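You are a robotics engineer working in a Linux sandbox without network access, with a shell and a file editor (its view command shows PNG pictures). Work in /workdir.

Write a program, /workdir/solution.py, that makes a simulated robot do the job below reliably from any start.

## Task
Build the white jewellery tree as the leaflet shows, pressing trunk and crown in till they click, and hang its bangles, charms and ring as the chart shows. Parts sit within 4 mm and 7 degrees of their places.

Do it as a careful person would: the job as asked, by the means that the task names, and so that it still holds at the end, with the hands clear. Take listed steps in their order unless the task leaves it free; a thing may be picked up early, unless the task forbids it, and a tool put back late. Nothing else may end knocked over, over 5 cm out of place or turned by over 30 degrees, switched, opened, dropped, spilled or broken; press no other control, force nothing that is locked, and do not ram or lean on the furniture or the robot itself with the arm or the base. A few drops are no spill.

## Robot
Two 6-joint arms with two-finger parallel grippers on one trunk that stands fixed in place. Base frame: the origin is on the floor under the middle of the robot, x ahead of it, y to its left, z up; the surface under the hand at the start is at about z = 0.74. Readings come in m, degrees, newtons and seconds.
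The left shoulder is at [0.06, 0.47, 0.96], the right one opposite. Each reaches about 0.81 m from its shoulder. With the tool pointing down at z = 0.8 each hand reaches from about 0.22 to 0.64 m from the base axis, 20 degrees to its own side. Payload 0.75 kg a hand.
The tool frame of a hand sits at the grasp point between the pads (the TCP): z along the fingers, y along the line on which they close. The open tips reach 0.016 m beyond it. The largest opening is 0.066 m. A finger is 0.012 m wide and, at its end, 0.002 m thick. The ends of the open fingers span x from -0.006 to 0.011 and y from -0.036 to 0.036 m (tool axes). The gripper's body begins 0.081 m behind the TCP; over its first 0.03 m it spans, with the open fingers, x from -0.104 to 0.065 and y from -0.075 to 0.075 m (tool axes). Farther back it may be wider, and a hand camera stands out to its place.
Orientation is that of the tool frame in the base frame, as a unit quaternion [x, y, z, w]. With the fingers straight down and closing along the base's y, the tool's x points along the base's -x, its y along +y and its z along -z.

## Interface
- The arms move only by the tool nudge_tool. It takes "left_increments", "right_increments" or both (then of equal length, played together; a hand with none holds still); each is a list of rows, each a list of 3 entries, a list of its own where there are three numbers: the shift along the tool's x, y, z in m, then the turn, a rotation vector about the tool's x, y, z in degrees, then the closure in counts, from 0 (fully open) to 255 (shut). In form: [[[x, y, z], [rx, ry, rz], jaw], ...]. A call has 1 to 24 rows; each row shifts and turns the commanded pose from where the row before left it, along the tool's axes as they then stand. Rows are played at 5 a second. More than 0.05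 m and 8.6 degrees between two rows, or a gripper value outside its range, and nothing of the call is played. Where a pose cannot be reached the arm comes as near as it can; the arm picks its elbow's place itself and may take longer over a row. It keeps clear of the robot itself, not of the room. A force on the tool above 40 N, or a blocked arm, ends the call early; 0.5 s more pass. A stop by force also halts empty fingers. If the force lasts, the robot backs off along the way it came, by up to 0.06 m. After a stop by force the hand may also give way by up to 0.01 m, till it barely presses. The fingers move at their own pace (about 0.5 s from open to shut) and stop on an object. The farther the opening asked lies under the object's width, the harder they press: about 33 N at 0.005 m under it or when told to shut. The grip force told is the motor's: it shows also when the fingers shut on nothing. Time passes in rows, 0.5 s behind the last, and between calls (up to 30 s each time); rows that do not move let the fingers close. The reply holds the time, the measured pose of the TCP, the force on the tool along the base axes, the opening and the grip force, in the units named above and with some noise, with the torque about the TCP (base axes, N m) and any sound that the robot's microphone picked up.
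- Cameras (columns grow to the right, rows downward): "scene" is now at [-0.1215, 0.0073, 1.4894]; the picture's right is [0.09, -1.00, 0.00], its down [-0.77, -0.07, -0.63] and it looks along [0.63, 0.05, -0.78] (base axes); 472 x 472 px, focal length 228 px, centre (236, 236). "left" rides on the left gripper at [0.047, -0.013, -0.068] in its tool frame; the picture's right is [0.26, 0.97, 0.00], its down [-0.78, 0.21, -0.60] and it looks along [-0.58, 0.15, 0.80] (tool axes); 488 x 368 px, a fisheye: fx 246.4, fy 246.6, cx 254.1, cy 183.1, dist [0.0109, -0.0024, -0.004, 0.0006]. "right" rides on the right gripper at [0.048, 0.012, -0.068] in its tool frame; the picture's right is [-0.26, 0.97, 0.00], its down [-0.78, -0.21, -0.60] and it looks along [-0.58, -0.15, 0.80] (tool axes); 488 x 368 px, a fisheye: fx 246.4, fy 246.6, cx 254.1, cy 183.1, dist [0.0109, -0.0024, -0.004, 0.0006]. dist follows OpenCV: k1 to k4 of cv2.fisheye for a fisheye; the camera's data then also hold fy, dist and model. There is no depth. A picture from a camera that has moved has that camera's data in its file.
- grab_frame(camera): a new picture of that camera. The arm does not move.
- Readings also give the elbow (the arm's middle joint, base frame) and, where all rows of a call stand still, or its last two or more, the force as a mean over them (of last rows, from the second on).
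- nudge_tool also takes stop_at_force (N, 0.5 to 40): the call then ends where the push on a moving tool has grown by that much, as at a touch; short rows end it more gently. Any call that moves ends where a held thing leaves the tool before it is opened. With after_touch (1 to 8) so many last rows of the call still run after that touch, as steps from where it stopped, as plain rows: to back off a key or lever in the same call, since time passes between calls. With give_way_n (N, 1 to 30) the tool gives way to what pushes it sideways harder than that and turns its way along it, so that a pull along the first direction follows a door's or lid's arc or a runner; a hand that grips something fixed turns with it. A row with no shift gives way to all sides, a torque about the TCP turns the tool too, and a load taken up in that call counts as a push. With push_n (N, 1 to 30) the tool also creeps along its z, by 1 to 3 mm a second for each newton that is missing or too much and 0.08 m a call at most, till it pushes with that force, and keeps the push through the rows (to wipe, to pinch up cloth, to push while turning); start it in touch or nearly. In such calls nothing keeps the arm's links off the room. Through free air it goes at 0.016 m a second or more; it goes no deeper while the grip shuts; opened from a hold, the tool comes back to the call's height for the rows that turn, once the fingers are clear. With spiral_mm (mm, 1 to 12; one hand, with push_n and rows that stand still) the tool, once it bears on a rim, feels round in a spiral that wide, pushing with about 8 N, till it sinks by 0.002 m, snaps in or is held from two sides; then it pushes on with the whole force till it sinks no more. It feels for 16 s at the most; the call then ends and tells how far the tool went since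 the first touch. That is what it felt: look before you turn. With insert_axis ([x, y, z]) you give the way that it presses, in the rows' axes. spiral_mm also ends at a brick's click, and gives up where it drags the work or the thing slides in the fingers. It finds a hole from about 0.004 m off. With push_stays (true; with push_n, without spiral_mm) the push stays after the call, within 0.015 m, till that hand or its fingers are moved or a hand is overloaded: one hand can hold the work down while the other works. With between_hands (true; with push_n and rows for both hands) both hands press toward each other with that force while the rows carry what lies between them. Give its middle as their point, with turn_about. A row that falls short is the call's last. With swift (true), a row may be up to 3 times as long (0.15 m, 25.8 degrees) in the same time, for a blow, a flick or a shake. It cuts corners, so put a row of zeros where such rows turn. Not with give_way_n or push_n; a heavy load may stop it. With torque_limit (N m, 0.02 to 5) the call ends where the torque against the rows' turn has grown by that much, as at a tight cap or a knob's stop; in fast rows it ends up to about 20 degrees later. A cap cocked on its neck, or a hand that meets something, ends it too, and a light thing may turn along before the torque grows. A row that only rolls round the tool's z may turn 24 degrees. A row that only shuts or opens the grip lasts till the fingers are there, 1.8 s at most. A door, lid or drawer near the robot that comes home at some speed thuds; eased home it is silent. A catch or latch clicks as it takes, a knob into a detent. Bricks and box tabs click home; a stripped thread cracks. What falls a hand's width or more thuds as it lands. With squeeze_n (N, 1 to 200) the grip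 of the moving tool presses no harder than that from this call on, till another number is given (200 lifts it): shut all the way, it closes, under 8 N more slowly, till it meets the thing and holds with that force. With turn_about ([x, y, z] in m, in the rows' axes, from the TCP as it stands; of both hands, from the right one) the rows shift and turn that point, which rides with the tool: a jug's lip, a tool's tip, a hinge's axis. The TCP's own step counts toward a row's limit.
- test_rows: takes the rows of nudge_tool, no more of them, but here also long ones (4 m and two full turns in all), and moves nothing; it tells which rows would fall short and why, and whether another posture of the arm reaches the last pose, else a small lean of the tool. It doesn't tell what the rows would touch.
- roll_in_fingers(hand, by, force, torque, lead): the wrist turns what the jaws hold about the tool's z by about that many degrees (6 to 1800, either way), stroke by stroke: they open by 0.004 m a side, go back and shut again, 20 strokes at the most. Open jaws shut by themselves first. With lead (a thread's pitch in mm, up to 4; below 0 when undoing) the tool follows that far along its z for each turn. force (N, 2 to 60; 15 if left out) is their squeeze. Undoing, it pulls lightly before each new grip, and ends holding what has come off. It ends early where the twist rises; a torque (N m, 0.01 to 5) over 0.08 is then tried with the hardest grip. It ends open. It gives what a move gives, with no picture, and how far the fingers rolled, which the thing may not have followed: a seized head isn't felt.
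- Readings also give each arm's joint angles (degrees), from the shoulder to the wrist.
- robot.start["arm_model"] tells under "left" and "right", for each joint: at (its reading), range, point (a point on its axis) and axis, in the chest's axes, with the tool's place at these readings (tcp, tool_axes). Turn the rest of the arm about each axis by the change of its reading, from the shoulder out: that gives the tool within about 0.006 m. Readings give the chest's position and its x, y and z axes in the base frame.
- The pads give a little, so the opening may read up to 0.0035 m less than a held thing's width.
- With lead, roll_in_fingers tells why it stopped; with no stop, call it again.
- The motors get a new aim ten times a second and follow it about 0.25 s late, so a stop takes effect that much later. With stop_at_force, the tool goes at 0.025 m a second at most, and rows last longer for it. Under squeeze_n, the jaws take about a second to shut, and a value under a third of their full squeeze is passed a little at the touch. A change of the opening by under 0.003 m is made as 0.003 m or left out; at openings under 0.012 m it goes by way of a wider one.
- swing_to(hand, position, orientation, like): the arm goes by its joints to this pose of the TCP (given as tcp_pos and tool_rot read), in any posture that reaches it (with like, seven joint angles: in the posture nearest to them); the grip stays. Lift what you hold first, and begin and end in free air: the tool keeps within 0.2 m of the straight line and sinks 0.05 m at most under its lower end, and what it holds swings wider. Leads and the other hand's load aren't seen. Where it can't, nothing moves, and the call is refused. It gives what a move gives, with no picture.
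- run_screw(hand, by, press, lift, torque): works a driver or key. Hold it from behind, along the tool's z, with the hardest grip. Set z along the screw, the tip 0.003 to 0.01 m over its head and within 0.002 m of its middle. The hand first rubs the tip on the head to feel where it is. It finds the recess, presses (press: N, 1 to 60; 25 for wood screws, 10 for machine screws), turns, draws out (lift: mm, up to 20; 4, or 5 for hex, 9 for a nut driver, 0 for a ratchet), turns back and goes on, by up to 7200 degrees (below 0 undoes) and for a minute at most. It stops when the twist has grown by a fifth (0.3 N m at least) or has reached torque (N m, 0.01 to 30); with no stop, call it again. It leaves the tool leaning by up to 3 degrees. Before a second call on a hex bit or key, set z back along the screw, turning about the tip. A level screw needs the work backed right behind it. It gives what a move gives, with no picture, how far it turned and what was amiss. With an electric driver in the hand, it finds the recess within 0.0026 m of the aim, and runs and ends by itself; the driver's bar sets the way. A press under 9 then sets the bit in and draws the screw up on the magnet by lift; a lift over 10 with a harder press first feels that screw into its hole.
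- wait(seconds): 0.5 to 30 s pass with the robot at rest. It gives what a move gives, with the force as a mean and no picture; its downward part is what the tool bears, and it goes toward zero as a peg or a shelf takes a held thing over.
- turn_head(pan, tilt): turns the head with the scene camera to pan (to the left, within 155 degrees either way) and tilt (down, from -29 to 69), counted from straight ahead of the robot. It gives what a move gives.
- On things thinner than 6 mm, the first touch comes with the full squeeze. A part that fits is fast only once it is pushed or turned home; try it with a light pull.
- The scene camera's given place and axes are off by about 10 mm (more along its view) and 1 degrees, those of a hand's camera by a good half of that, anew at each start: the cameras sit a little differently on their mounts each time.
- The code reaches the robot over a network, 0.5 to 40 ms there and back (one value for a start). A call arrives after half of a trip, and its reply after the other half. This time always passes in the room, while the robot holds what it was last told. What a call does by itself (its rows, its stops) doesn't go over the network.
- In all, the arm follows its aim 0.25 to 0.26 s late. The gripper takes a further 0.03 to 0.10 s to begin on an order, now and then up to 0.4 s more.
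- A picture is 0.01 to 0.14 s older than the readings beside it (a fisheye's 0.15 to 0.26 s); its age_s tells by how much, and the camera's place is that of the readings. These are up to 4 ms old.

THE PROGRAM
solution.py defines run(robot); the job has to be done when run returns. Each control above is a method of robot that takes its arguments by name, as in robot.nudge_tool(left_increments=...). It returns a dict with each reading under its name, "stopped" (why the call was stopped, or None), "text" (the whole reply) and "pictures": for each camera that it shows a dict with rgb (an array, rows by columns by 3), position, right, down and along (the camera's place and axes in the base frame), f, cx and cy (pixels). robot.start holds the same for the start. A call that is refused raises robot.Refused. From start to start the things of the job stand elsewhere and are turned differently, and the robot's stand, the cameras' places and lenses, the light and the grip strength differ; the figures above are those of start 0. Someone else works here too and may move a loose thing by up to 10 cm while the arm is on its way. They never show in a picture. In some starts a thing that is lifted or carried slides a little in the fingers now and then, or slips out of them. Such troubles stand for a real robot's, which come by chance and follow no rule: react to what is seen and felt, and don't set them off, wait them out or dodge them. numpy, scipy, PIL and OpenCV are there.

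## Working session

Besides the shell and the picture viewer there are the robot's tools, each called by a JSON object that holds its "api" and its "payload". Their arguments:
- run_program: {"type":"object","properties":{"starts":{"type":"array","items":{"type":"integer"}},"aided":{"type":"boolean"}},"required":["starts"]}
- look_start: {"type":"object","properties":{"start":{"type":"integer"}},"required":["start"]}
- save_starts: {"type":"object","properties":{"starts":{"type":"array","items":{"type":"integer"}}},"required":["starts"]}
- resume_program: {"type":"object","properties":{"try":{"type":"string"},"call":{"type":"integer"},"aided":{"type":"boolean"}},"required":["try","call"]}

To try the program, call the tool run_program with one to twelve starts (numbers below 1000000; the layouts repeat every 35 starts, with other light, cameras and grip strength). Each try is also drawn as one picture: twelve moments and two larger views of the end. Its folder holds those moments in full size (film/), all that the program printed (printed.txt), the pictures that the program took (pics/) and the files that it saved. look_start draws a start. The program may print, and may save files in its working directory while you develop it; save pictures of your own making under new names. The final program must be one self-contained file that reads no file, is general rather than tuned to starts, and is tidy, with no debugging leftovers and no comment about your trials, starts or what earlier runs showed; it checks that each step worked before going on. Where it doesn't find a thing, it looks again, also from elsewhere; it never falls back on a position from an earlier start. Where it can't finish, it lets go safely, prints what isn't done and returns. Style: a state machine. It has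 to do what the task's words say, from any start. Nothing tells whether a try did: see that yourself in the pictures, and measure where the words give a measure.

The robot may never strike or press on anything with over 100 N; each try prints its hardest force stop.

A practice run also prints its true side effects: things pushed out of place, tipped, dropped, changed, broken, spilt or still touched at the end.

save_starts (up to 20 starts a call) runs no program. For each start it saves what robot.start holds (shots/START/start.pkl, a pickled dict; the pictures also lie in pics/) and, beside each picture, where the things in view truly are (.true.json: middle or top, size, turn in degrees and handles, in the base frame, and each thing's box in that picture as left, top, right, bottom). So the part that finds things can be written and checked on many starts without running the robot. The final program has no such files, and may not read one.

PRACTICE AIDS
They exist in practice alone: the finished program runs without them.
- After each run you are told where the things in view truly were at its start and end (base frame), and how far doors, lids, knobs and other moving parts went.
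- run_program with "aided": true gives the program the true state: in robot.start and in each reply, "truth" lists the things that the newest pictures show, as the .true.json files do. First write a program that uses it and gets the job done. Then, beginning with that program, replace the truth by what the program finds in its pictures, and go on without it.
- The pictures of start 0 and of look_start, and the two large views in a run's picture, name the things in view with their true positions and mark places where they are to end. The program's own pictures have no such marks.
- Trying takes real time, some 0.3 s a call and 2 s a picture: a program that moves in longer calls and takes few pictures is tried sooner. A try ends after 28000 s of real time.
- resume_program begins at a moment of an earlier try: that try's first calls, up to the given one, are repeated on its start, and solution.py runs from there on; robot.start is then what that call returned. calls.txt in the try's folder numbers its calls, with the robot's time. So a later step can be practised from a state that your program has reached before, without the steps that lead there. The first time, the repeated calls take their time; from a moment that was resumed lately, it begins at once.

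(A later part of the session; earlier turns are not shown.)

```bash
cd /workdir; cat src/job.py
```

```text
# ---------------------------------------------------------------- the job

State = enum.Enum("State", "BEGIN SURVEY CHOOSE FIND PICK DRAW INSPECT HAND_OVER BRING INSERT PRESS HANG "
                           "RELEASE VERIFY RECOVER SET_DOWN REVIEW FINISH END")
MOST_SETBACKS, MOST_HANDOVERS, MOST_REVIEWS, MOST_ROUNDS = 8, 6, 3, 3


class Job:
    """The state machine. Each state is a method that gives the next state or raises a Setback."""

    def __init__(self, robot):
        self.scene, self.state, self.failed = Scene(robot), State.BEGIN, None
        self.part = self.grasp = self.turn = self.closing = self.last_place = self.mouth = None
        self.setbacks = self.handovers = self.reviews = 0
        self.shunned, self.early = [], False

    def run(self):
        while self.state is not State.END:
            dev.checkpoint(self)
            try:
                self.state = getattr(self, self.state.name.lower())()
            except Setback as setback:
                print(f"{self.state.name.lower()}: {setback}")
                dev.note("SETBACK", self.state.name, setback)
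                self.setbacks += 1
                self.failed = self.failed if self.state is State.RECOVER else self.state
                self.state = State.RECOVER if self.setbacks < 2 * MOST_SETBACKS else State.END
        undone = [part.name for part in self.scene.parts if not part.placed]
        print("Not in place: " + ", ".join(undone) if undone else "The tree is built and hung.")

    # Getting to know the table

    def begin(self):
        scene = self.scene
        for arm in scene.arms:
            arm.ease()
            arm.travel([PARKED], stay=True)
        view = scene.picture("scene")
        if not find_tray(scene, view):
            scene.arms[0].call(scene.robot.turn_head, pan=(0, 15, -15)[self.setbacks % 3], tilt=50)
            raise Setback("the tray is not in sight")
        dev.note("tray", scene.tray.T[:3, 3] * 1e3)
        view.set_balance(np.median(white_samples(view, scene.foot) + [np.ones(3)], 0))
        find_signs(scene, view)
        for arm in scene.arms:
            arm.travel([rad([0, 8 - 4 * self.setbacks, 90, 0, 92, 0])], stay=True)
            if not find_mount(scene, arm):
                raise Setback(f"the {arm.hand} camera does not show its fingers")
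            dev.note("mount", twist(inv(MOUNT[arm.hand]) @ arm.mount) * U)
        for part in scene.parts:
            part.found = part.presume_in_slot(scene.tray)
        return State.SURVEY

    def survey(self):
        scene = self.scene
        box = scene.tray.T[:3, 3] + WORKTOP
        views = scan(scene, box, 0.26)
        dev.note("views", len(views), [arm.balance for arm in scene.arms])
        if self.part:
            rebase(scene, views)
        for sign in scene.signs:
            refit(scene, views, sign.doubt((20, 12, 0), (0, 0, 7)))
        for part in scene.parts:
            if not part.placed:
                part.found = part.presume_in_slot(scene.tray) and refit(scene, views, part) > 0
        hunt(scene, views, box)
        if self.part and not self.part.found:
            raise Setback(f"the {self.part.name} is nowhere to be seen")
        return State.FIND if self.part else State.CHOOSE

    # One part after the other

    def choose(self):
        """Take the next part in the leaflet's order, but first move aside any that it would shut in."""
        scene = self.scene
        self.setbacks, self.shunned, self.grasp, self.last_place = 0, [], None, None
        waiting = [part for part in scene.parts if not part.placed and part.times_given_up < MOST_ROUNDS]
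        for part in waiting:
            part.support, part.seat = part.home
        due = min((part for part in waiting if part.support is scene.foot or part.support.placed),
                  key=lambda part: part.times_given_up, default=None)
        shut_in = (part for part in waiting if due and due.peg and part is not due and part.found and not part.parent
                   and not part.times_given_up and part.middle[0] > scene.foot.T[0, 3] - 0.08
                   and Planner(scene, part).shut_in_by(due))
        self.part = next(shut_in, due)
        self.early = self.part is not due
        if self.part is None:
            return State.REVIEW if self.reviews < MOST_REVIEWS else State.FINISH
        return State.PICK if self.part.found and self.part.parent is scene.tray else State.FIND

    def find(self):
        scene, part, arm = self.scene, self.part, self.holder
        place, self.last_place = part.middle if part.found else self.last_place, None
        if not (part.found and examine(scene, part)) and place is not None:
            box = np.array([place - 0.09, place + 0.09] if arm else [np.r_[place[:2] - 0.13, TABLE], place + mm(130, 130, 30)])
            hunt(scene, scan(scene, box, 0.2), box)
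            part.found = part.found and examine(scene, part)
        if not arm:
            return State.PICK if part.found else State.SURVEY
        if not part.found:
            part.parent, part.local, part.found = arm.tool, inv(self.grasp["T"]), True
            return State.SET_DOWN
        self.note_hold(arm)
        return State.INSPECT

    def pick(self):
        part, planner, self.handovers = self.part, self.planner(0.0004 * min(self.setbacks, 4)), 0
        part.support, part.seat = part.home
        choice = None if self.early else planner.first_grasp()
        if choice is None and planner.divert():
            choice = planner.first_grasp()
        if choice is None:
            self.setbacks += 2
            raise Setback(f"no hand can take the {part.name}")
        dev.note("plan", choice[0].hand, dev.cost, "home" if part.homeward else part.seat[:3, 3] * 1e3)
        lifts, mouth = planner.lifts(), part.T[2, 3] if part.stands else None
        self.take(*choice)
        self.holder.way_out, self.mouth = [shifted(self.holder.tool.T, lift) for lift in lifts], mouth
        return State.DRAW

    def draw(self):
        """Bring the held part into free air. A peg is eased out of its socket, where it would jam."""
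        part, arm = self.part, self.holder
        start, tip, moves = arm.tool.T, apply(part.local, -part.peg * EZ), [np.zeros(3)]
        while self.mouth and apply(arm.tool.T, tip)[2] < self.mouth + 0.001:
            if len(moves) > 7 and moves[-1][2] - moves[-8][2] < 0.002:
                part.attach(None)
                self.let_go(arm)
                raise Setback(f"the {part.name} does not come out")
            slow = len(moves) > 1 and moves[-1][2] - moves[-2][2] < 0.0015
            arm.correct(shifted(start, moves[-1] * [-0.7, -0.7, 1] + 0.005 * EZ), tip, 0.001 * slow)
            moves.append(apply(arm.tool.T, tip) - apply(start, tip))
            dev.note("drawn", (apply(arm.tool.T, tip) - apply(start, tip)) * 1e3, "%.1f" % gap(start, arm.tool.T)[1], arm.reply[arm.hand + "_contact_force"])
        self.mouth = None
        arm.withdraw()
        dev.note("rose", (arm.tool.T - start)[:3, 3] * 1e3, arm.reply[arm.hand + "_contact_force"])
        return State.INSPECT

    def inspect(self):
        arm = self.holder
        self.check_hold(arm, slip=2)
        planner = self.planner(0.003)
        if self.part.hides_turn:
            self.show_peg(planner)
        cost = planner.placing(arm, present_grasp(arm))[0][0]
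        dev.note("place cost %.1f" % cost)
        return State.BRING if cost < 25 + 5 * max(self.handovers - 2, 0) else State.HAND_OVER

    def hand_over(self):
        scene, giver = self.scene, self.holder
        self.handovers += 1
        cost, grasp, joints = self.planner(0.001).passing(giver, present_grasp(giver)[0])
        if not joints or self.handovers > MOST_HANDOVERS:
            self.handovers = MOST_HANDOVERS - 2
            return State.INSPECT if self.part.homeward and self.planner(0.003).divert() else State.SET_DOWN
        dev.note("pass", "%.1f" % cost, *deg(joints).round())
        scene.move(giver, joints[0])
        self.check_hold(giver)
        self.take(giver.other, grasp, joints[1])
        self.let_go(giver)
        return State.INSPECT

    def bring(self):
        scene, part, arm = self.scene, self.part, self.holder
        cost, form, q = self.planner(0.003).placing(arm, present_grasp(arm))
        self.turn = inv(part.goal) @ form[0]
        first = self.tool_for(part.way[0])
        scene.move(arm, arm.follow([blend(self.tool_for(part.way[-1]), first, s) for s in (0.3, 0.6, 1)], q[0])[-1])
        own = unit((part.goal[:3, 3] - arm.camera()[:3, 3])[:2])
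        stops = part.goal[:3, 3] + part.way @ part.support.T[:3, :3].T + 0.004 * EZ
        points = np.vstack([np.resize(stops, (12, 3)), part.beads[spread_out(part.beads[:, :3], 8), :3]])
        scene.take_post(arm.other, points, 0.11 if part.peg else 0.15,
                        lambda sights: 5 * np.abs(sights[:, :2] @ own) + 6 * np.abs(sights[:, 2] + 0.45))
        return State.INSERT if part.peg else State.HANG

    def insert(self):
        part, arm = self.part, self.holder
        arm.sounds, arm.way_out, heights, tip = "", [arm.tool.T], [], -part.peg * EZ
        self.mouth = part.goal[2, 3]
        for _ in range(26):
            self.check_approach()
            *aside, height = self.offset()
            depth, tilt = part.peg - height, gap(part.T, part.goal @ self.turn)[1]
            dev.note("at", self.offset() * 1e3, "tilt %.1f" % tilt, arm.reply[arm.hand + "_contact_force"][2], arm.urge[1])
            heights = heights + [height] if depth > -0.001 else []
            balks = sum(earlier - height < 0.0008 for earlier in heights[:-1])
            if norm(aside) < 0.003 and height < (0.009 if part.clicks else 0.001 + 0.0005 * min(balks, 3)):
                return State.PRESS if part.clicks else State.RELEASE
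            if balks > 6:
                break
            if depth < -0.006 or norm(aside) > 0.003 or depth < 0.001 and (norm(aside) > 0.002 or tilt > 3):
                arm.settle(self.tool_for((part.peg + 0.0035) * EZ), 0.0013, apply(part.T, tip))
            else:
                stir = (0.0013 + 0.0003 * min(balks, 3)) * (0.0002 < depth < 0.003 or balks > 0)
                aim = self.tool_for((height - (0.002 if depth < 0.003 else 0.003)) * EZ, (0, 0, 0, 3, -3, 6, -6)[balks])
                arm.correct(aim, apply(part.local, tip), stir)
        raise Setback(f"the {part.name} does not go in")

    def press(self):
        part, arm = self.part, self.holder
        for force in range(2, 36, 4):
            if "snap" in arm.sounds or "click" in arm.sounds:
                return State.RELEASE
            arm.push(self.tool_for(max(self.offset()[2] - 0.004, 0) * EZ), -min(force, 30) * part.support.T[:3, 2])
            dev.note("pushed", force, self.offset() * 1e3, arm.reply[arm.hand + "_contact_force"], arm.opening)
        arm.rest()
        self.check_approach()
        if self.offset()[2] > 0.0008:
            raise Setback(f"the {part.name} does not click")
        return State.RELEASE

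    def hang(self):
        part, arm = self.part, self.holder
        for k, offset in enumerate(part.way):
            self.check_approach()
            dev.note("at", self.offset() * 1e3)
            if k or norm(self.offset() - offset) > part.slack:
                arm.way_out.insert(0, arm.tool.T)
                within = min(part.slack, 0.002) if k == len(part.way) - 1 else part.slack
                arm.glide(self.tool_for(offset), within, part.T[:3, 3], pace=0.007)
        return State.RELEASE

    def release(self):
        part, arm = self.part, self.holder
        arm.rest()
        part.attach(part.support)
        self.let_go(arm)
        turns = self.turn @ part.symmetries
        part.local = part.seat @ turns[np.trace(turns, axis1=1, axis2=2).argmax()]
        return State.VERIFY

    def verify(self):
        scene, part = self.scene, self.part
        part.doubt(*((1.5, 3) if part.peg else (4, 8)))
        if not scene.watch(part, *scene.arms) or not part.sits():
            examine(scene, part)
        dev.note("VERIFY", part.name, part.found, part.sits(), self.offset() * 1e3, twist(inv(part.nearest_turn(part.goal)) @ part.T) * U)
        if not (part.found and part.sits()):
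            self.last_place = part.middle
            raise Setback(f"the {part.name} does not sit in its place")
        part.placed = part.homeward
        part.times_given_up += not (part.homeward or self.early)
        return State.CHOOSE

    # When something has gone wrong, and at the end

    def recover(self):
        scene, part, holder = self.scene, self.part, self.holder
        if holder:
            holder.rest(3)
            if holder.opening < 0.3 * self.grasp["width"] - 0.0005:
                holder.held, part.found, self.last_place, self.mouth = None, False, part.middle, None
        if self.failed in (State.DRAW, State.INSERT, State.PRESS, State.HANG):
            self.shunned.append(self.grasp["T"])
        if self.holder and self.mouth:
            self.draw()
        for arm in scene.arms:
            if arm.jaw == 255 and not arm.held:
                arm.set_jaws(arm.opening + JAW_SLACK)
            arm.withdraw()
        spent = self.setbacks >= MOST_SETBACKS
        if part is None:
            return State.FINISH if spent else self.failed
        if scene.misfits > 2 or self.setbacks == 3:
            rebase(scene, scan(scene, scene.foot.T[:3, 3] + [mm(-150, -120, -30), mm(50, 120, 0)], 0.26))
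        if self.holder:
            if spent or self.setbacks % 4 == 0:
                return State.SET_DOWN if spent else State.HAND_OVER
            return State.FIND if self.failed is State.INSPECT else State.INSPECT
        part.times_given_up += spent
        return State.CHOOSE if spent else State.FIND

    def set_down(self):
        part, arm = self.part, self.holder
        joints = self.planner(0).resting_place(arm)
        if joints is None:
            raise Setback(f"there is no room to put the {part.name} down")
        self.scene.move(arm, joints)
        arm.way_out = [arm.tool.T]
        arm.glide(shifted(arm.tool.T, -LIFT), pace=0.007)
        part.attach(None)
        self.let_go(arm, shifted(arm.tool.T, LIFT))
        raise Setback(f"the {part.name} had to be put down")

    def review(self):
        scene, views = self.scene, []
        self.reviews += 1
        for arm, height in itertools.product(scene.arms, (0.05, 0.15, 0.25)):
            points = scene.foot.T[:3, 3] + grid((-0.05, 0.05), SIDE[arm.hand] * mm(0, -70, -140), (height - 0.05, height + 0.05))
            if scene.take_post(arm, points, 0.22, lambda sights: 6 * np.abs(sights[:, 2] + 0.3) - 3 * sights[:, 0]):
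                views.append(scene.look(arm))
        amiss = []
        for part in [part for part in scene.parts if part.placed and not part.clicks]:
            if not (refit(scene, views, part.doubt(1.5, 3)) and part.sits()) and not (examine(scene, part) and part.sits()):
                amiss.append(part)
            dev.note("REVIEW", part.name, part.found, part.sits(), twist(inv(part.nearest_turn(part.goal)) @ part.T) * U)
        for part in amiss:
            part.placed = False
            if any(other.placed and other.support is part and other not in amiss for other in scene.parts):
                part.times_given_up = MOST_ROUNDS
        return State.CHOOSE if amiss else State.FINISH

    def finish(self):
        for arm in self.scene.arms:
            self.scene.move(arm, PARKED)
        return State.END

    # Steps that the states share

    @property
    def holder(self):
        return next((arm for arm in self.scene.arms if arm.held), None)

    def planner(self, lenience):
        return Planner(self.scene, self.part, self.shunned, lenience)

    def tool_for(self, offset, twisted=0):
        """The tool pose that holds the part at an offset from its place."""
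        part = self.part
        return shifted(part.goal @ self.turn @ yawed(0, twisted), part.support.T[:3, :3] @ offset) @ inv(part.local)

    def offset(self):
        """How far the part, or the tip of its peg, is from its place, in the support's axes."""
        part = self.part
        return (apply(part.T, -part.peg * EZ) - apply(part.goal, -part.peg * EZ)) @ part.support.T[:3, :3]

    def note_hold(self, arm):
        self.part.attach(arm.tool)
        arm.held, arm.other.held, arm.way_out, self.closing = self.part, None, [], self.part.local[1, :3]

    def check_hold(self, *arms, beside=(), slip=1):
        """Measure the part in the hand. It turns far more easily about the closing axis than across it."""
        part, pinch = self.part, self.holder.tool.T @ pose(PINCH)
        part.doubt(0, 0).loosen(slip, (1 + slip / 2, 3 * slip, 1 + slip / 2), pinch)
        part.expected = pinch @ pose(R=rot(cross(part.local[:3, :3] @ self.closing, EY))) @ inv(pinch) @ part.T
        for support in beside:
            support.loosen(0.1, 0.3 * (support is not self.scene.foot), support.T)
        if not self.scene.watch(part, *arms, beside=beside):
            raise Setback(f"the {part.name} is not seen in the hand")
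        if np.trace(part.cov[3:, 3:]) < rad(0.7) ** 2:
            self.closing = part.local[1, :3]

    def check_approach(self):
        """Measure the held part against its support, with both cameras."""
        support = self.part.support
        self.check_hold(self.holder, self.holder.other, beside=[support] * self.part.homeward)

    def show_peg(self, planner):
        """Hold the part's peg up to the other hand's camera, to see how it is turned."""
        part, arm = self.part, self.holder
        turn = rot(rad(35) * EY)
        viewer = pose(-0.135 * turn @ SIGHT - turn @ arm.other.mount[:3, 3], turn)
        _, *joints = planner.meeting(arm, present_grasp(arm)[0], {"T": viewer})
        if joints[0] is None:
            raise Setback(f"the peg of the {part.name} cannot be shown")
        for each, q in zip((arm, arm.other), joints):
            self.scene.move(each, q)
        arm.other.set_jaws(FULL_OPENING)
        part.doubt(1.5, (3, 3, 60))
        if not self.scene.watch(part, arm, arm.other, starts=np.outer(rad([-36, -18, 18, 36]), np.r_[0, 0, 0, EZ])):
            raise Setback(f"the peg of the {part.name} is not seen")
        self.note_hold(arm)

    def widest(self, arm, tool, width):
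        """The widest opening for which there is room at a grasp."""
        tools, part = np.array([backed(tool, back) for back in (0, 0.015, 0.03)]), self.part
        openings = np.minimum(width + JAW_SLACK + mm(0, 6, 14), FULL_OPENING)
        room = np.array([[space.hand_room(tools, opening).min() for opening in openings]
                         for space in (self.scene.space(arm, part), Space(arm, part.beads, []))])
        return openings[(room >= np.minimum(room[:, :1], 0.008) - 0.0005).all(0)].max()

    def take(self, arm, grasp, q):
        scene, part = self.scene, self.part
        try:
            arm.set_jaws(self.widest(arm, part.T @ grasp["T"], grasp["width"]), rest=0)
            scene.move(arm, arm.follow([backed(part.T @ grasp["T"], back) for back in (0.025, STANDOFF)], q)[-1])
            planned, arm.way_out = part.T @ grasp["T"], [arm.tool.T]
            for back, within in ((0.02, 0.003), (0, 0.0015)):
                part.loosen(1, 1)
                if not scene.watch(part, arm) or max(np.divide(gap(planned, part.T @ grasp["T"]), (0.007, 10))) > 1:
                    raise Setback(f"the {part.name} is not where it was")
                arm.glide(backed(part.T @ grasp["T"], back), within, pace=0.008)
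            arm.set_jaws(0, rest=0)
            arm.rest(4)
            dev.note("grip", arm.hand, arm.opening, grasp["width"], arm.reply[arm.hand + "_grip_force"], apply(grasp["T"], mm(3, 0, 9)) * 1e3)
            if not 0.5 * grasp["width"] - 0.0012 < arm.opening < grasp["width"] + 0.004:
                raise Setback(f"the fingers have missed the {part.name}")
        except Setback:
            self.shunned.append(grasp["T"])
            raise
        self.grasp = grasp
        self.note_hold(arm)

    def let_go(self, arm, clear=None):
        self.mouth = None
        arm.held, arm.way_out = None, [backed(arm.tool.T, STANDOFF) if clear is None else clear]
        arm.set_jaws(self.widest(arm, arm.tool.T, arm.opening + 0.002), rest=2)
        arm.withdraw()


def run(robot):
    Job(robot).run()
```

```bash
cd /workdir; cat src/arm.py src/scene.py
```

```text
# ------------------------------------------------------------------ an arm

class Setback(Exception):
    """A step has not worked; the state machine decides how to go on."""


LEVERS = np.array([0.65, 0.65, 0.45, 0.15, 0.2, 0.08])
PARKED = rad([-6, -20, 95, 0, 80, 0])
FRICTION_LEAD = rad([[-0.2, 0.15], [-2.8, -0.4], [-0.9, 0.6]])
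URGE, STRAIGHT_WRIST = rad([0.04, 0.15, 0.15]), rad(6)
STIFFNESS = np.array([250, 190, 420, 60, 60, 20])


class Arm:
    """Drives one arm, and learns from its camera where the tool truly is.

    The errors are those of the arm's stand (6), of its joint readings (6), of the tool
    in the present posture (6) and of the camera's mount (6), kept by a Kalman filter.
    """

    PLAY = slice(12, 18)
    SPREAD = np.r_[mm(15, 15, 3), rad([0.4, 0.4, 0.6]), rad([1, 1, 1, 2.5, 2, 2.5]),
                   mm(0.5, 0.5, 0.5), rad([0.15] * 3), mm(0.3, 0.5, 0.3), rad([0.2] * 3)]

    def __init__(self, robot, hand):
        self.robot, self.hand, self.gripper = robot, hand, Gripper(hand)
        self.errors, self.cov = np.zeros(24), np.diag(self.SPREAD ** 2)
        self.mount, self.field, self.whites = MOUNT[hand], None, [np.ones(3)] * 3
        self.tool, self.other, self.held, self.jaw, self.sounds = Node(np.eye(4)), None, None, 0, ""
        self.q = read_joints(hand, robot.start)
        self.aim, self.heading, self.leads = self.q.copy(), np.zeros(3), FRICTION_LEAD.copy()
        self.urge, self.way_out = np.zeros(3), []
        self.read(robot.start)

    @property
    def balance(self):
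        return np.median(self.whites, 0)

    # What the readings mean

    def read(self, reply):
        q = read_joints(self.hand, reply)
        fade = np.ones(24)
        fade[self.PLAY] = 0.98 * math.exp(-norm(q - self.q) / 0.8)
        self.errors *= fade
        self.cov = self.cov * np.outer(fade, fade) + np.diag((1 - fade ** 2) * self.SPREAD ** 2)
        self.q, self.reply, self.opening = q, reply, reply[self.hand + "_opening"]
        self.tool.local = self.tool_at(q)

    def _stand(self, errors):
        return pose(SHOULDER[self.hand]) @ untwist(errors) @ pose(-SHOULDER[self.hand])

    def tool_at(self, q, errors=None):
        errors = self.errors if errors is None else errors
        return self._stand(errors) @ forward(self.hand, q + errors[6:12]) @ untwist(errors[self.PLAY])

    def camera(self, errors=None):
        errors = self.errors if errors is None else errors
        return self.tool_at(self.q, errors) @ untwist(errors[18:]) @ self.mount

    def camera_slopes(self):
        back = inv(self.camera())
        return np.array([twist(back @ self.camera(self.errors + step)) / 1e-5 for step in 1e-5 * np.eye(24)]).T

    def camera_node(self):
        node, slopes = Node(self.camera()), self.camera_slopes()
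        node.cov = slopes @ self.cov @ slopes.T
        return node

    def learn(self, seen):
        """Take in the camera pose that a picture has shown, fitted with camera_node as its prior."""
        for _ in range(2):
            slopes = self.camera_slopes()
            expected = slopes @ self.cov @ slopes.T
            gain = self.cov @ slopes.T @ np.linalg.inv(expected)
            self.errors += gain @ twist(inv(self.camera()) @ seen.T)
        values, vectors = np.linalg.eigh(self.cov - gain @ (expected - seen.cov) @ gain.T)
        self.cov = vectors * np.maximum(values, 1e-9) @ vectors.T
        self.tool.local = self.tool_at(self.q)

    def solve(self, T):
        """Joint readings of both postures for true tool poses, and their room to the limits."""
        q, room = postures(self.hand, inv(self._stand(self.errors)) @ T @ inv(untwist(self.errors[self.PLAY])))
        return q - self.errors[6:12], room

    def follow(self, poses, like=None):
        """The joint path through tool poses, keeping the present posture or a given one."""
        path = [self.q if like is None else like]
        for choices in self.solve(np.array(poses))[0]:
            choices = path[-1] + (choices - path[-1] + np.pi) % (2 * np.pi) - np.pi
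            path.append(choices[norm(choices - path[-1], axis=1).argmin()])
        return path[1:]

    def links(self, q):
        """Beads that fill the forearm and the wrist."""
        elbow, wrist, _, T = chain(self.hand, q + self.errors[6:12])
        centres = np.stack([elbow + s * (wrist - elbow) for s in np.linspace(0, 1, 8)]
                           + [wrist + 0.035 * T[..., :3, 2]], -2)
        return np.concatenate([apply(self._stand(self.errors), centres), np.full(centres.shape[:-1] + (1,), 0.055)], -1)

    def beads(self):
        hand = self.gripper.beads(self.opening)
        return np.vstack([np.c_[apply(self.tool.T, hand[:, :3]), hand[:, 3] + 0.002], self.links(self.q)])

    # Moving

    def call(self, control, **arguments):
        try:
            reply = control(**arguments)
        except self.robot.Refused as refusal:
            raise Setback(f"a move of the {self.hand} arm was refused: {refusal}") from None
        self.read(reply)
        self.other.read(reply)
        self.sounds += str(reply.get("heard") or "")
        return reply

    def nudge(self, rows, **options):
        return self.call(self.robot.nudge_tool, **{self.hand + "_increments": rows}, **options)

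    def still(self, count):
        return [[[0, 0, 0], [0, 0, 0], self.jaw]] * count

    def swing(self, aim):
        T = forward(self.hand, aim)
        reply = self.call(self.robot.swing_to, hand=self.hand, position=T[:3, 3].tolist(),
                          orientation=Rotation.from_matrix(T[:3, :3]).as_quat().tolist(),
                          like=np.insert(deg(aim), 2, 0).tolist())
        self.aim = np.array(aim)
        return reply

    def ease(self):
        """Command the pose at which the arm stays where it is without pressing."""
        self.heading = np.zeros(3)
        self.swing(self.q + np.r_[self.leads.mean(1), 0, 0, 0])

    def rest(self, rows=1):
        """Take the lead off the joints, so that the arm neither presses nor creeps."""
        self.heading = np.zeros(3)
        self.play([np.r_[self.q[:3] + self.leads.mean(1), self.q[3:]]], rows)

    def play(self, aims, rest=0):
        """Command joint aims in turn: by rows, but by swings where the wrist passes through straight."""
        rows, skipped = [], 0
        for k, aim in enumerate(aims):
            if abs(aim[4]) < STRAIGHT_WRIST and skipped < 3 and k < len(aims) - 1:
                skipped += 1
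            elif skipped or aim[4] * self.aim[4] < 0:
                self._send(rows)
                self._check(self.swing(aim))
                rows, skipped = [], 0
            else:
                distance, angle = gap(forward(self.hand, self.aim), forward(self.hand, aim))
                poses = forward(self.hand, np.linspace(self.aim, aim, 2 + int(max(distance / 0.046, angle / 8))))
                steps = [twist(inv(A) @ B) for A, B in itertools.pairwise(poses)]
                rows += [[step[:3].tolist(), deg(step[3:]).tolist(), self.jaw] for step in steps]
                self.aim = np.array(aim)
        self._send(rows + self.still(rest))
        distance, angle = gap(forward(self.hand, self.aim), forward(self.hand, self.q))
        if distance > 0.1 or angle > 12 or abs(self.aim[3] - self.q[3]) > rad(90):
            self.ease()
            raise Setback(f"the {self.hand} arm has not followed its path")

    def _send(self, rows):
        for first in range(0, len(rows), 24):
            self._check(self.nudge(rows[first:first + 24]))

    def _check(self, reply):
        if reply["stopped"] or "out of reach" in reply["text"]:
            self.ease()
            raise Setback(reply["stopped"] or f"the {self.hand} arm has fallen short")

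    def travel(self, path, pace=0.035, stay=False):
        """Go through joint waypoints, leading each big joint by what its friction takes.

        An arm that is to stay gives up that lead at the end, for it would creep on.
        """
        aims, lead, turned = [], np.r_[(self.aim - self.q)[:3], 0, 0, 0], self.q[:3].copy()
        for a, b in itertools.pairwise([self.q] + list(path)):
            distance, angle = np.sum([gap(*pair) for pair in itertools.pairwise(self.tool_at(np.linspace(a, b, 5)))], 0)
            count = 1 + int(max(distance / pace, angle / 7.5, deg(np.abs(b - a).max()) / 12))
            for q in np.linspace(a, b, count + 1)[1:]:
                for j in range(3):
                    if abs(q[j] - turned[j]) > rad(0.1):
                        self.heading[j], turned[j] = np.sign(q[j] - turned[j]), q[j]
                        lead[j] = self.leads[j, int(self.heading[j] > 0)]
                aims.append(q + lead)
        self.urge = np.zeros(3)
        if stay:
            self.play(aims + [aims[-1], q + np.r_[self.leads.mean(1), 0, 0, 0]], rest=2)
            dev.note("stay", self.hand, deg(q), deg(self.q - q), self.heading, deg(lead[:3]))
            self.heading[:] = 0
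        else:
            self.play(aims, rest=1)
            dev.note("travel", self.hand, deg(q), deg(self.q - q), self.heading, deg(lead[:3]))
            self._note_leads(np.abs(self.heading), 0.5)

    def _note_leads(self, driven, share):
        for j in np.flatnonzero(driven):
            k = int(self.heading[j] > 0)
            seen = np.clip((self.aim - self.q)[j] - FRICTION_LEAD[j, k], -rad(1.5), rad(1.5)) + FRICTION_LEAD[j, k]
            self.leads[j, k] += share * (seen - self.leads[j, k])

    def _miss(self, target, point):
        T = self.tool.T
        return np.r_[apply(target, point) - apply(T, point), 0.035 * rotvec(target[:3, :3] @ T[:3, :3].T)]

    def correct(self, target, point, stir=0):
        """One small step that brings a point of the tool's frame to where a target pose puts it.

        The shoulder and elbow are rough when they turn back, so the wrist stands in where it can.
        Stirring, the point also goes once round a small level circle.
        """
        miss, J = self._miss(target, point), jacobian(self.hand, self.q + self.errors[6:12])
        J = np.vstack([J[:3] + cross(J[3:].T, self.tool.T[:3, :3] @ point).T, 0.035 * J[3:]])
        options = []
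        for shoulder, elbow in itertools.product((0, 1), repeat=2):
            A = J * [1, shoulder, elbow, 1, 1, 1]
            step = np.linalg.solve(A.T @ A + 5e-5 * np.eye(6), A.T @ miss)
            reversals = np.sum((np.sign(step[1:3]) != self.heading[1:]) * [shoulder, elbow])
            options.append((norm(A @ step - miss) + 5e-4 * reversals + 1e-4 * (shoulder + elbow), step))
        step = min(options, key=lambda option: option[0])[1]
        before, lead, driven = self.q, (self.aim - self.q) * [1, 1, 1, 0.6, 0.6, 0.6], np.abs(step[:3]) > rad(0.02)
        for j in np.flatnonzero(driven):
            usual = self.leads[j, int(step[j] > 0)]
            if np.sign(step[j]) != self.heading[j]:
                self.heading[j], self.urge[j] = np.sign(step[j]), 0
                lead[j] += 0.8 * (usual - lead[j])
            else:
                lead[j] = usual + self.heading[j] * self.urge[j] * URGE[j]
        A = J * [1, 0, 0, 1, 1, 1] * np.c_[[1, 1, 0.5, 1, 1, 1]]
        circle = stir * compass(6)[:6 * bool(stir)] @ np.linalg.solve(A.T @ A + 3e-3 * np.eye(6), A[:3].T).T
        self.play(self.q + step + lead + np.vstack([circle, np.zeros(6)]), rest=1)
        stuck = driven & ((self.q - before)[:3] * self.heading < 0.25 * np.abs(step[:3]))
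        self.urge = stuck * np.minimum(self.urge + 1, 8)
        self._note_leads(driven & ~stuck, 0 if stir else 0.6)
        dev.note("settle", self.hand, miss * 1e3, "step", deg(step[:3]), "got", deg(self.q - before)[:3], "lead", deg(self.aim - self.q), self.urge)

    def settle(self, target, within=0.001, point=None, tries=5):
        """Correct until a point that rides with the tool is where the target pose puts it."""
        point = np.zeros(3) if point is None else apply(inv(self.tool.T), point)
        for _ in range(tries):
            if norm(self._miss(target, point).reshape(2, 3), axis=1).max() < within:
                break
            self.correct(target, point)

    def glide(self, target, within=None, point=None, pace=0.012):
        """Move the tool in a straight line; with a tolerance, settle there."""
        start = self.tool.T
        count = 1 + int(gap(start, target)[0] / pace)
        self.travel(self.follow([blend(start, target, (k + 1) / count) for k in range(count)]), 1.2 * pace)
        if within:
            self.settle(target, within, point)

    def withdraw(self):
        """Go through the tool poses that lead from close quarters back into free air."""
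        while self.way_out:
            self.glide(self.way_out.pop(0), pace=0.007)
            if not self.way_out:
                self.rest()

    def push(self, target, force):
        """Aim at a tool pose, with each joint wound up by its share of a force."""
        q = self.follow([target])[0]
        lead = jacobian(self.hand, q)[:3].T @ force / STIFFNESS
        self.heading = np.sign(q - self.q)[:3]
        share = ramp((q - self.q)[:3], -rad(0.3), rad(0.3))
        share[1] = self.heading[1] = 1
        lead[:3] += self.leads[:, 0] + share * (self.leads[:, 1] - self.leads[:, 0])
        self.play([q + lead], rest=1)

    def set_jaws(self, opening, rest=3, **options):
        self.jaw = int(np.clip(round(255 * (1 - opening / FULL_OPENING)), 0, 255))
        if rest:
            self.nudge(self.still(rest), **options)


# --------------------------------------------------------------- free space

class Space:
    """What one arm has to keep clear of: beads, boxes and the table."""

    FAR = 0.03

    def __init__(self, arm, beads, boxes, load=None):
        self.arm, self.beads, self.boxes = arm, beads, boxes
        self.load = np.zeros((0, 4)) if load is None else load
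        groups = [beads[beads[:, 3] < 0.005], beads[(beads[:, 3] >= 0.005) & (beads[:, 3] < 0.02)],
                  beads[beads[:, 3] >= 0.02]]
        self.trees = [(cKDTree(group[:, :3]), np.r_[group[:, 3], 0]) for group in groups if len(group)]

    def from_boxes(self, points):
        distance = points[..., 2] - TABLE
        for back, half, top in self.boxes:
            low = points[..., 2] < top + 0.09
            out = np.abs(apply(back, points[low])) - half
            distance[low] = np.minimum(distance[low], np.maximum(np.maximum(out[:, 0], out[:, 1]), out[:, 2]))
        return distance

    def from_solids(self, points, within=0.0):
        distance = self.from_boxes(points)
        for tree, sizes in self.trees:
            nearest, index = tree.query(points, distance_upper_bound=within + sizes.max() + self.FAR)
            distance = np.minimum(distance, nearest - sizes[index])
        return distance

    def around(self, points, radii):
        """The least room around each set of beads."""
        return (self.from_solids(points, np.max(radii)) - radii).min(-1)

    def hand_room(self, tools, opening):
        """The room around the gripper at each of some tool poses."""
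        room, hand = [], self.arm.gripper.beads(opening)
        for T in np.array_split(tools, 1 + len(tools) // 200):
            least = (self.from_boxes(apply_each(T, hand[:, :3])) - hand[:, 3]).min(1)
            local = np.float32(self.beads[:, :3]) @ np.float32(T[:, :3, :3]) - np.float32(T[:, None, :3, 3] @ T[:, :3, :3])
            out = np.abs(local - np.float32([-0.023, 0, -0.075])) - np.float32([0.093, 0.078, 0.094])
            i, k = np.nonzero(np.maximum(np.maximum(out[..., 0], out[..., 1]), out[..., 2]) < self.beads[:, 3] + self.FAR)
            np.minimum.at(least, i, self.arm.gripper.distance(local[i, k], opening) - self.beads[k, 3])
            room.append(least)
        return np.minimum(np.concatenate(room), self.FAR)

    def room(self, q, opening=None):
        """The room around the arm, the gripper and its load in each of some postures."""
        tools, links = self.arm.tool_at(q), self.arm.links(q)
        room = np.minimum(self.hand_room(tools, self.arm.opening if opening is None else opening),
                          self.around(links[..., :3], links[..., 3]))
        if len(self.load):
            room = np.minimum(room, self.around(apply_each(tools, self.load[:, :3]), self.load[:, 3]))
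        return room

    def blocks(self, eye, points):
        """Which points cannot be seen from the eye."""
        rays, spare = points - eye, 0.014
        along = np.clip((self.beads[:, :3] - eye) @ unit(rays).T, 0, norm(rays, axis=1) - spare)
        miss = norm(eye + along[..., None] * unit(rays) - self.beads[:, None, :3], axis=2)
        steps = eye + np.linspace(0.1, 0.95, 18)[:, None, None] * rays
        return (miss < self.beads[:, 3:] + 0.003).any(0) | (self.from_boxes(steps) < 0).any(0)

    def way_clear(self, q):
        """Small steps from a posture out to where there is ample room."""
        way, room = [q], self.room(q[None])[0]
        while room < 0.026 and len(way) < 15:
            steps = np.clip(way[-1] + 0.01 * unit(random.normal(size=(60, 6))) / LEVERS, JOINT_LOW, JOINT_HIGH)
            rooms = self.room(steps)
            if rooms.max() < room + 0.0003:
                break
            way, room = way + [steps[rooms.argmax()]], rooms.max()
        return way

    def route(self, goal):
        """Joint waypoints to a goal, found by two random trees; None where there is no way."""
        ends, margin = np.array([self.arm.q, goal]), 0.025
        end_room = self.room(ends)

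        def advance(a, b):
            """The farthest free posture on the line from a to b."""
            line = np.linspace(a, b, 2 + int(norm((b - a) * LEVERS) / 0.012))
            for chunk in np.array_split(line[1:], 1 + len(line) // 24):
                near_ends = end_room - 0.002 + 8 * margin * norm((chunk[:, None] - ends) * LEVERS, axis=2)
                for q, free in zip(chunk, self.room(chunk) > np.minimum(margin, near_ends.min(1))):
                    if not free:
                        return a
                    a = q
            return b

        if advance(ends[0], goal) is goal:
            return [goal]
        trees = [[self.way_clear(q)] for q in ends]
        for k in range(600):
            margin, ways = np.interp(k, (100, 500), (0.025, 0.007)), [None, None]
            detour = rad(random.normal([-8, -25, 8, 0, 0, 0], [20, 18, 25, 30, 35, 35])) * random.uniform(0.3, 1.6)
            target = np.clip(ends[0] + random.uniform(-0.1, 1.1) * (ends[1] - ends[0]) + detour, JOINT_LOW, JOINT_HIGH)
            for side in (k % 2, 1 - k % 2):
                way = trees[side][norm((np.array([way[-1] for way in trees[side]]) - target) * LEVERS, axis=1).argmin()]
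                target = advance(way[-1], target)
                ways[side] = way + [target]
                if target is not way[-1]:
                    trees[side].append(ways[side])
            if ways[0][-1] is ways[1][-1]:
                stops = [q for a, b in itertools.pairwise(ways[0] + ways[1][-2::-1]) for q in np.linspace(a, b, 4)[1:]]
                path = [ends[0]]
                while stops:
                    skip = next(k for k in reversed(range(len(stops))) if not k or advance(path[-1], stops[k]) is stops[k])
                    path, stops = path + [stops[skip]], stops[skip + 1:]
                return path[1:]
        return None


# ---------------------------------------------------------------- the scene

SIGHT = unit([-0.26, 0, 0.96])


def posture_cost(q, room):
    """Dislike of joint limits and of a straight wrist; endless beyond the limits."""
    cost = 2 * ramp(room, rad(12), 0) + 2 * ramp(np.abs(q[..., 4]), rad(20), rad(5))
    return np.where((room > 0) & (np.abs(q[..., 4]) > 1.5 * STRAIGHT_WRIST), cost, np.inf)


class Scene:
    """Both arms, and all that they have seen of the table."""

    def __init__(self, robot):
        self.robot = robot
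        self.arms = [Arm(robot, hand) for hand in HANDS]
        self.arms[0].other, self.arms[1].other = self.arms[::-1]
        self.tray = Node(pose([0.45, 0, TABLE]), tray_shape())
        self.foot = Node(pose(mm(*FOOT_PLACE)), foot_shape(), self.tray).doubt([1, 1, 0.05], [0.02, 0.02, 0.5])
        self.room = [Node(np.eye(4), stand_shape()), Node(np.eye(4), surroundings_shape(), self.tray)]
        self.parts, self.signs, self.misfits = kit(self.foot), [], 0

    def bodies(self):
        return [self.tray, self.foot] + self.signs + [part for part in self.parts if part.found]

    def space(self, arm, without=None, alone=False):
        """The room that an arm has; `alone` leaves out the other arm, which can be moved away."""
        other = arm.other
        left_out = (without, arm.held, other.held if alone else None)
        beads = [body.beads for body in self.bodies() if body not in left_out]
        boxes = [(inv(body.T @ pose(box[:3])), box[3:], apply(body.T, box[:3])[2] + box[5])
                 for body in self.bodies() + self.room if not len(body.shape.beads) for box in body.shape.boxes]
        load = None
        if arm.held and arm.held is not without:
            load = np.c_[apply(arm.held.local, arm.held.shape.beads[:, :3]), arm.held.shape.beads[:, 3]]
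        return Space(arm, np.vstack(beads + ([] if alone else [other.beads()])), boxes, load)

    def solids(self):
        """The space that all known things take up, without the robot."""
        return self.space(self.arms[0], alone=True)

    def move(self, arm, goal):
        """Bring an arm to a posture through free air, sending the other away if it is in the way."""
        space, other = self.space(arm), arm.other
        crowded = space.room(goal[None]) < min(0.02, self.space(arm, alone=True).room(goal[None])[0] - 0.001)
        path = None if crowded and not other.held else space.route(goal)
        if path is None and not other.held and norm(other.q - PARKED) > 0.2:
            other.travel(self.space(other).route(PARKED) or [other.q], stay=True)
            path = self.space(arm).route(goal)
        if path is None:
            raise Setback(f"the {arm.hand} arm has no free way")
        arm.way_out = []
        arm.travel(path, stay=True)

    # Looking

    def picture(self, camera, node=None, balance=(1, 1, 1)):
        view = View(self.robot.grab_frame(camera=camera)["pictures"][camera], node, balance)
        for arm in self.arms:
            for corners in arm.gripper.pieces(arm.opening)[:5 if arm.hand == camera else None]:
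                view.cover(apply(arm.tool.T, corners))
            if arm.hand != camera:
                links, cube = arm.links(arm.q)[:, :3], 0.04 * grid(*[(-1, 1)] * 3)
                for a, b in ((SHOULDER[arm.hand], links[0]), (links[0], links[-2]), links[-2:]):
                    view.cover(np.vstack([a + cube, b + cube]))
        return view

    def look(self, arm):
        """Take a picture with a hand, and learn from the fixed things in it where the hand is."""
        view = self.picture(arm.hand, arm.camera_node(), arm.balance)
        stem = [self.foot] + [part for part in self.parts if part.placed and part.clicks]
        for part in stem[1:]:
            part.loosen(0.05, 0.1, part.T)
        if locate([(view, mark) for mark in [self.tray] + stem], [view.node] + stem, self.bodies(), 0.38, 12):
            arm.learn(view.node)
            self.misfits //= 2
        else:
            self.misfits += view.sees(apply(self.tray.T, self.tray.shape.samples[:, :3]), 0.4).mean() > 0.15
        view.node, view.arm = arm.camera_node(), arm
        if len(arm.whites) < 150:
            arm.whites += white_samples(view, self.foot)
        return view

    def vantage(self, arm, points, distance, dislike, height=0.0):
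        """A posture in free air from which the hand's camera sees some points, or None."""
        count, target, space = 3000, points.mean(0), self.space(arm)
        tools = random_poses(count)
        sights, stretch = tools[:, :3, :3] @ SIGHT, random.uniform(0, 1, count) ** 2
        eyes = target - sights * distance * (1 + stretch[:, None])
        tools[:, :3, 3] = eyes - tools[:, :3, :3] @ arm.mount[:3, 3]
        q, room = arm.solve(tools)
        cost = posture_cost(q, room) + 2 * norm((q - arm.q) * LEVERS, axis=2) + (dislike(sights) + 3 * stretch)[:, None]
        q, cost = q[np.arange(count), cost.argmin(1)], cost.min(1)
        cost[apply_each(tools, np.vstack(arm.gripper.pieces(FULL_OPENING)))[..., 2].min(1) < TABLE + height] = np.inf
        best = np.argsort(cost)[:min(120, np.isfinite(cost).sum())]
        best = best[space.room(q[best], FULL_OPENING) > 0.022][:40] if len(best) else best
        for k in best:
            in_field = arm.field.shows(arm.field.pixels(apply(inv(tools[k] @ arm.mount), points)), 1.0)
            cost[k] += 10 * np.mean(space.blocks(eyes[k], points) | ~in_field)
        return q[best[cost[best].argmin()]] if len(best) else None

    def take_post(self, arm, *wishes):
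        """Bring a hand to a vantage and open it; says whether there was one."""
        goal = self.vantage(arm, *wishes)
        if goal is not None:
            self.move(arm, goal)
            if arm.jaw:
                arm.set_jaws(FULL_OPENING)
        return goal is not None

    def look_anew(self, arm, points, distance, views, height=0.0):
        """A view down on some points from another side than earlier views had, or None."""
        middle = points.mean(0)
        earlier = [unit(middle - view.eye) for view in views if view.sees(middle, 2 * distance)]

        def dislike(sights):
            return 8 * np.abs(sights[:, 2] + 0.9) + sum(4 * ramp(norm(sights - old, axis=1), 0.7, 0) for old in earlier)

        return self.look(arm) if self.take_post(arm, points, distance, dislike, height) else None

    def watch(self, part, *arms, beside=(), starts=()):
        """Fit a part, and others beside it, to new pictures; says how well they bear it out."""
        views, parent = [self.look(arm) for arm in arms], part.parent
        for view in views:
            if view.arm.held is part:
                part.attach(view.node)
        bodies = [part, *beside]
        share = locate(list(itertools.product(views, bodies)), bodies + [view.node for view in views],
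                       self.bodies(), 0.3, 8, starts, stray=4)
        for view in views if share else ():
            view.arm.learn(view.node)
        part.attach(parent)
        part.expected = None
        return share


def locate(pairs, free, occluders, least_share, least_weight, starts=(), stray=1):
    """Fit nodes, searching within the doubt of the first; gives the share of it that edges bear out.

    Where that fits poorly, the first node may stray by so many times its doubt, if it gains well by that.
    If it is not seen, the share is 0 and the nodes stay as they were.
    """
    node, saved, doubt = free[0], [each.local for each in free], free[0].cov
    outlines = [o for o in (Outline(view, body, occluders) for view, body in pairs) if len(o.uv)]
    if not outlines:
        return 0.0
    slopes = np.vstack([o.slopes(node) for o in outlines])
    blur, results = np.sqrt(np.mean(dot(slopes @ doubt, slopes))), []
    for scale in sorted({1, stray}):
        steps = [np.zeros(6), *starts]
        if scale > 1 and max(result[1] for result in results) > 0.6:
            break
        if blur * scale > 3:
            guesses = 1.3 * scale * random.multivariate_normal(np.zeros(6), doubt, 3000)
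            steps += list(guesses[np.argsort(-search(outlines, node, guesses, 4))[:4]])
        for step in steps:
            node.cov = doubt * scale ** 2
            fitted, cov = fit(pairs, free, occluders, (12, 8, 4, 2.5) if blur * scale > 2 else (6, 3), step)
            share, weight = agreement(fitted, node if node.shape else None)
            share *= weight > least_weight
            results.append((share - 0.12 * (scale > 1), share, cov, [each.local for each in free]))
            dev.tried = (dev.tried if len(results) > 1 else []) + [(results[-1][0], fitted, weight, scale)]
            for each, local in zip(free, saved):
                each.local, node.cov = local, doubt
            if share > 0.7 and not len(starts):
                break
    merit, share, cov, poses = max(results, key=lambda result: result[0])
    dev.best = max(dev.tried, key=lambda t: t[0])
    dev.note("locate", getattr(node, "name", "camera"), "blur %.1f share %.2f w %.0f fill %.2f" % (blur, share, dev.best[2], filling(dev.best[1], node if node.shape else None)), merit > least_share, "STRAY from %.2f" % results[0][1] if dev.best[3] > 1 else "", twist(inv(saved[0]) @ poses[0]) * U, np.sqrt(np.diag(cov))[:6] * U)
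    dev.show(list(dict.fromkeys(v for v, _ in pairs))[-2:], dev.best[1], getattr(node, "name", "camera"))
    if merit <= least_share:
        return 0.0
    for k, each in enumerate(free):
        each.local, each.cov = poses[k], cov[6 * k:6 * k + 6, 6 * k:6 * k + 6]
    return share


def white_samples(view, foot):
    """Colours of the white foot's top, scaled to their mean."""
    points = apply(foot.T, grid(mm(-45, -25, 15, 30), np.linspace(-0.08, 0.08, 10), [0]))
    uv = view.project(points)
    colours = np.float32(view.raw[view.cells(uv[view.shows(uv, 1.0)])])
    colours = colours[(colours.min(1) > 70) & (colours.max(1) < 252)]
    return list(colours.mean(1, keepdims=True) / colours)
```

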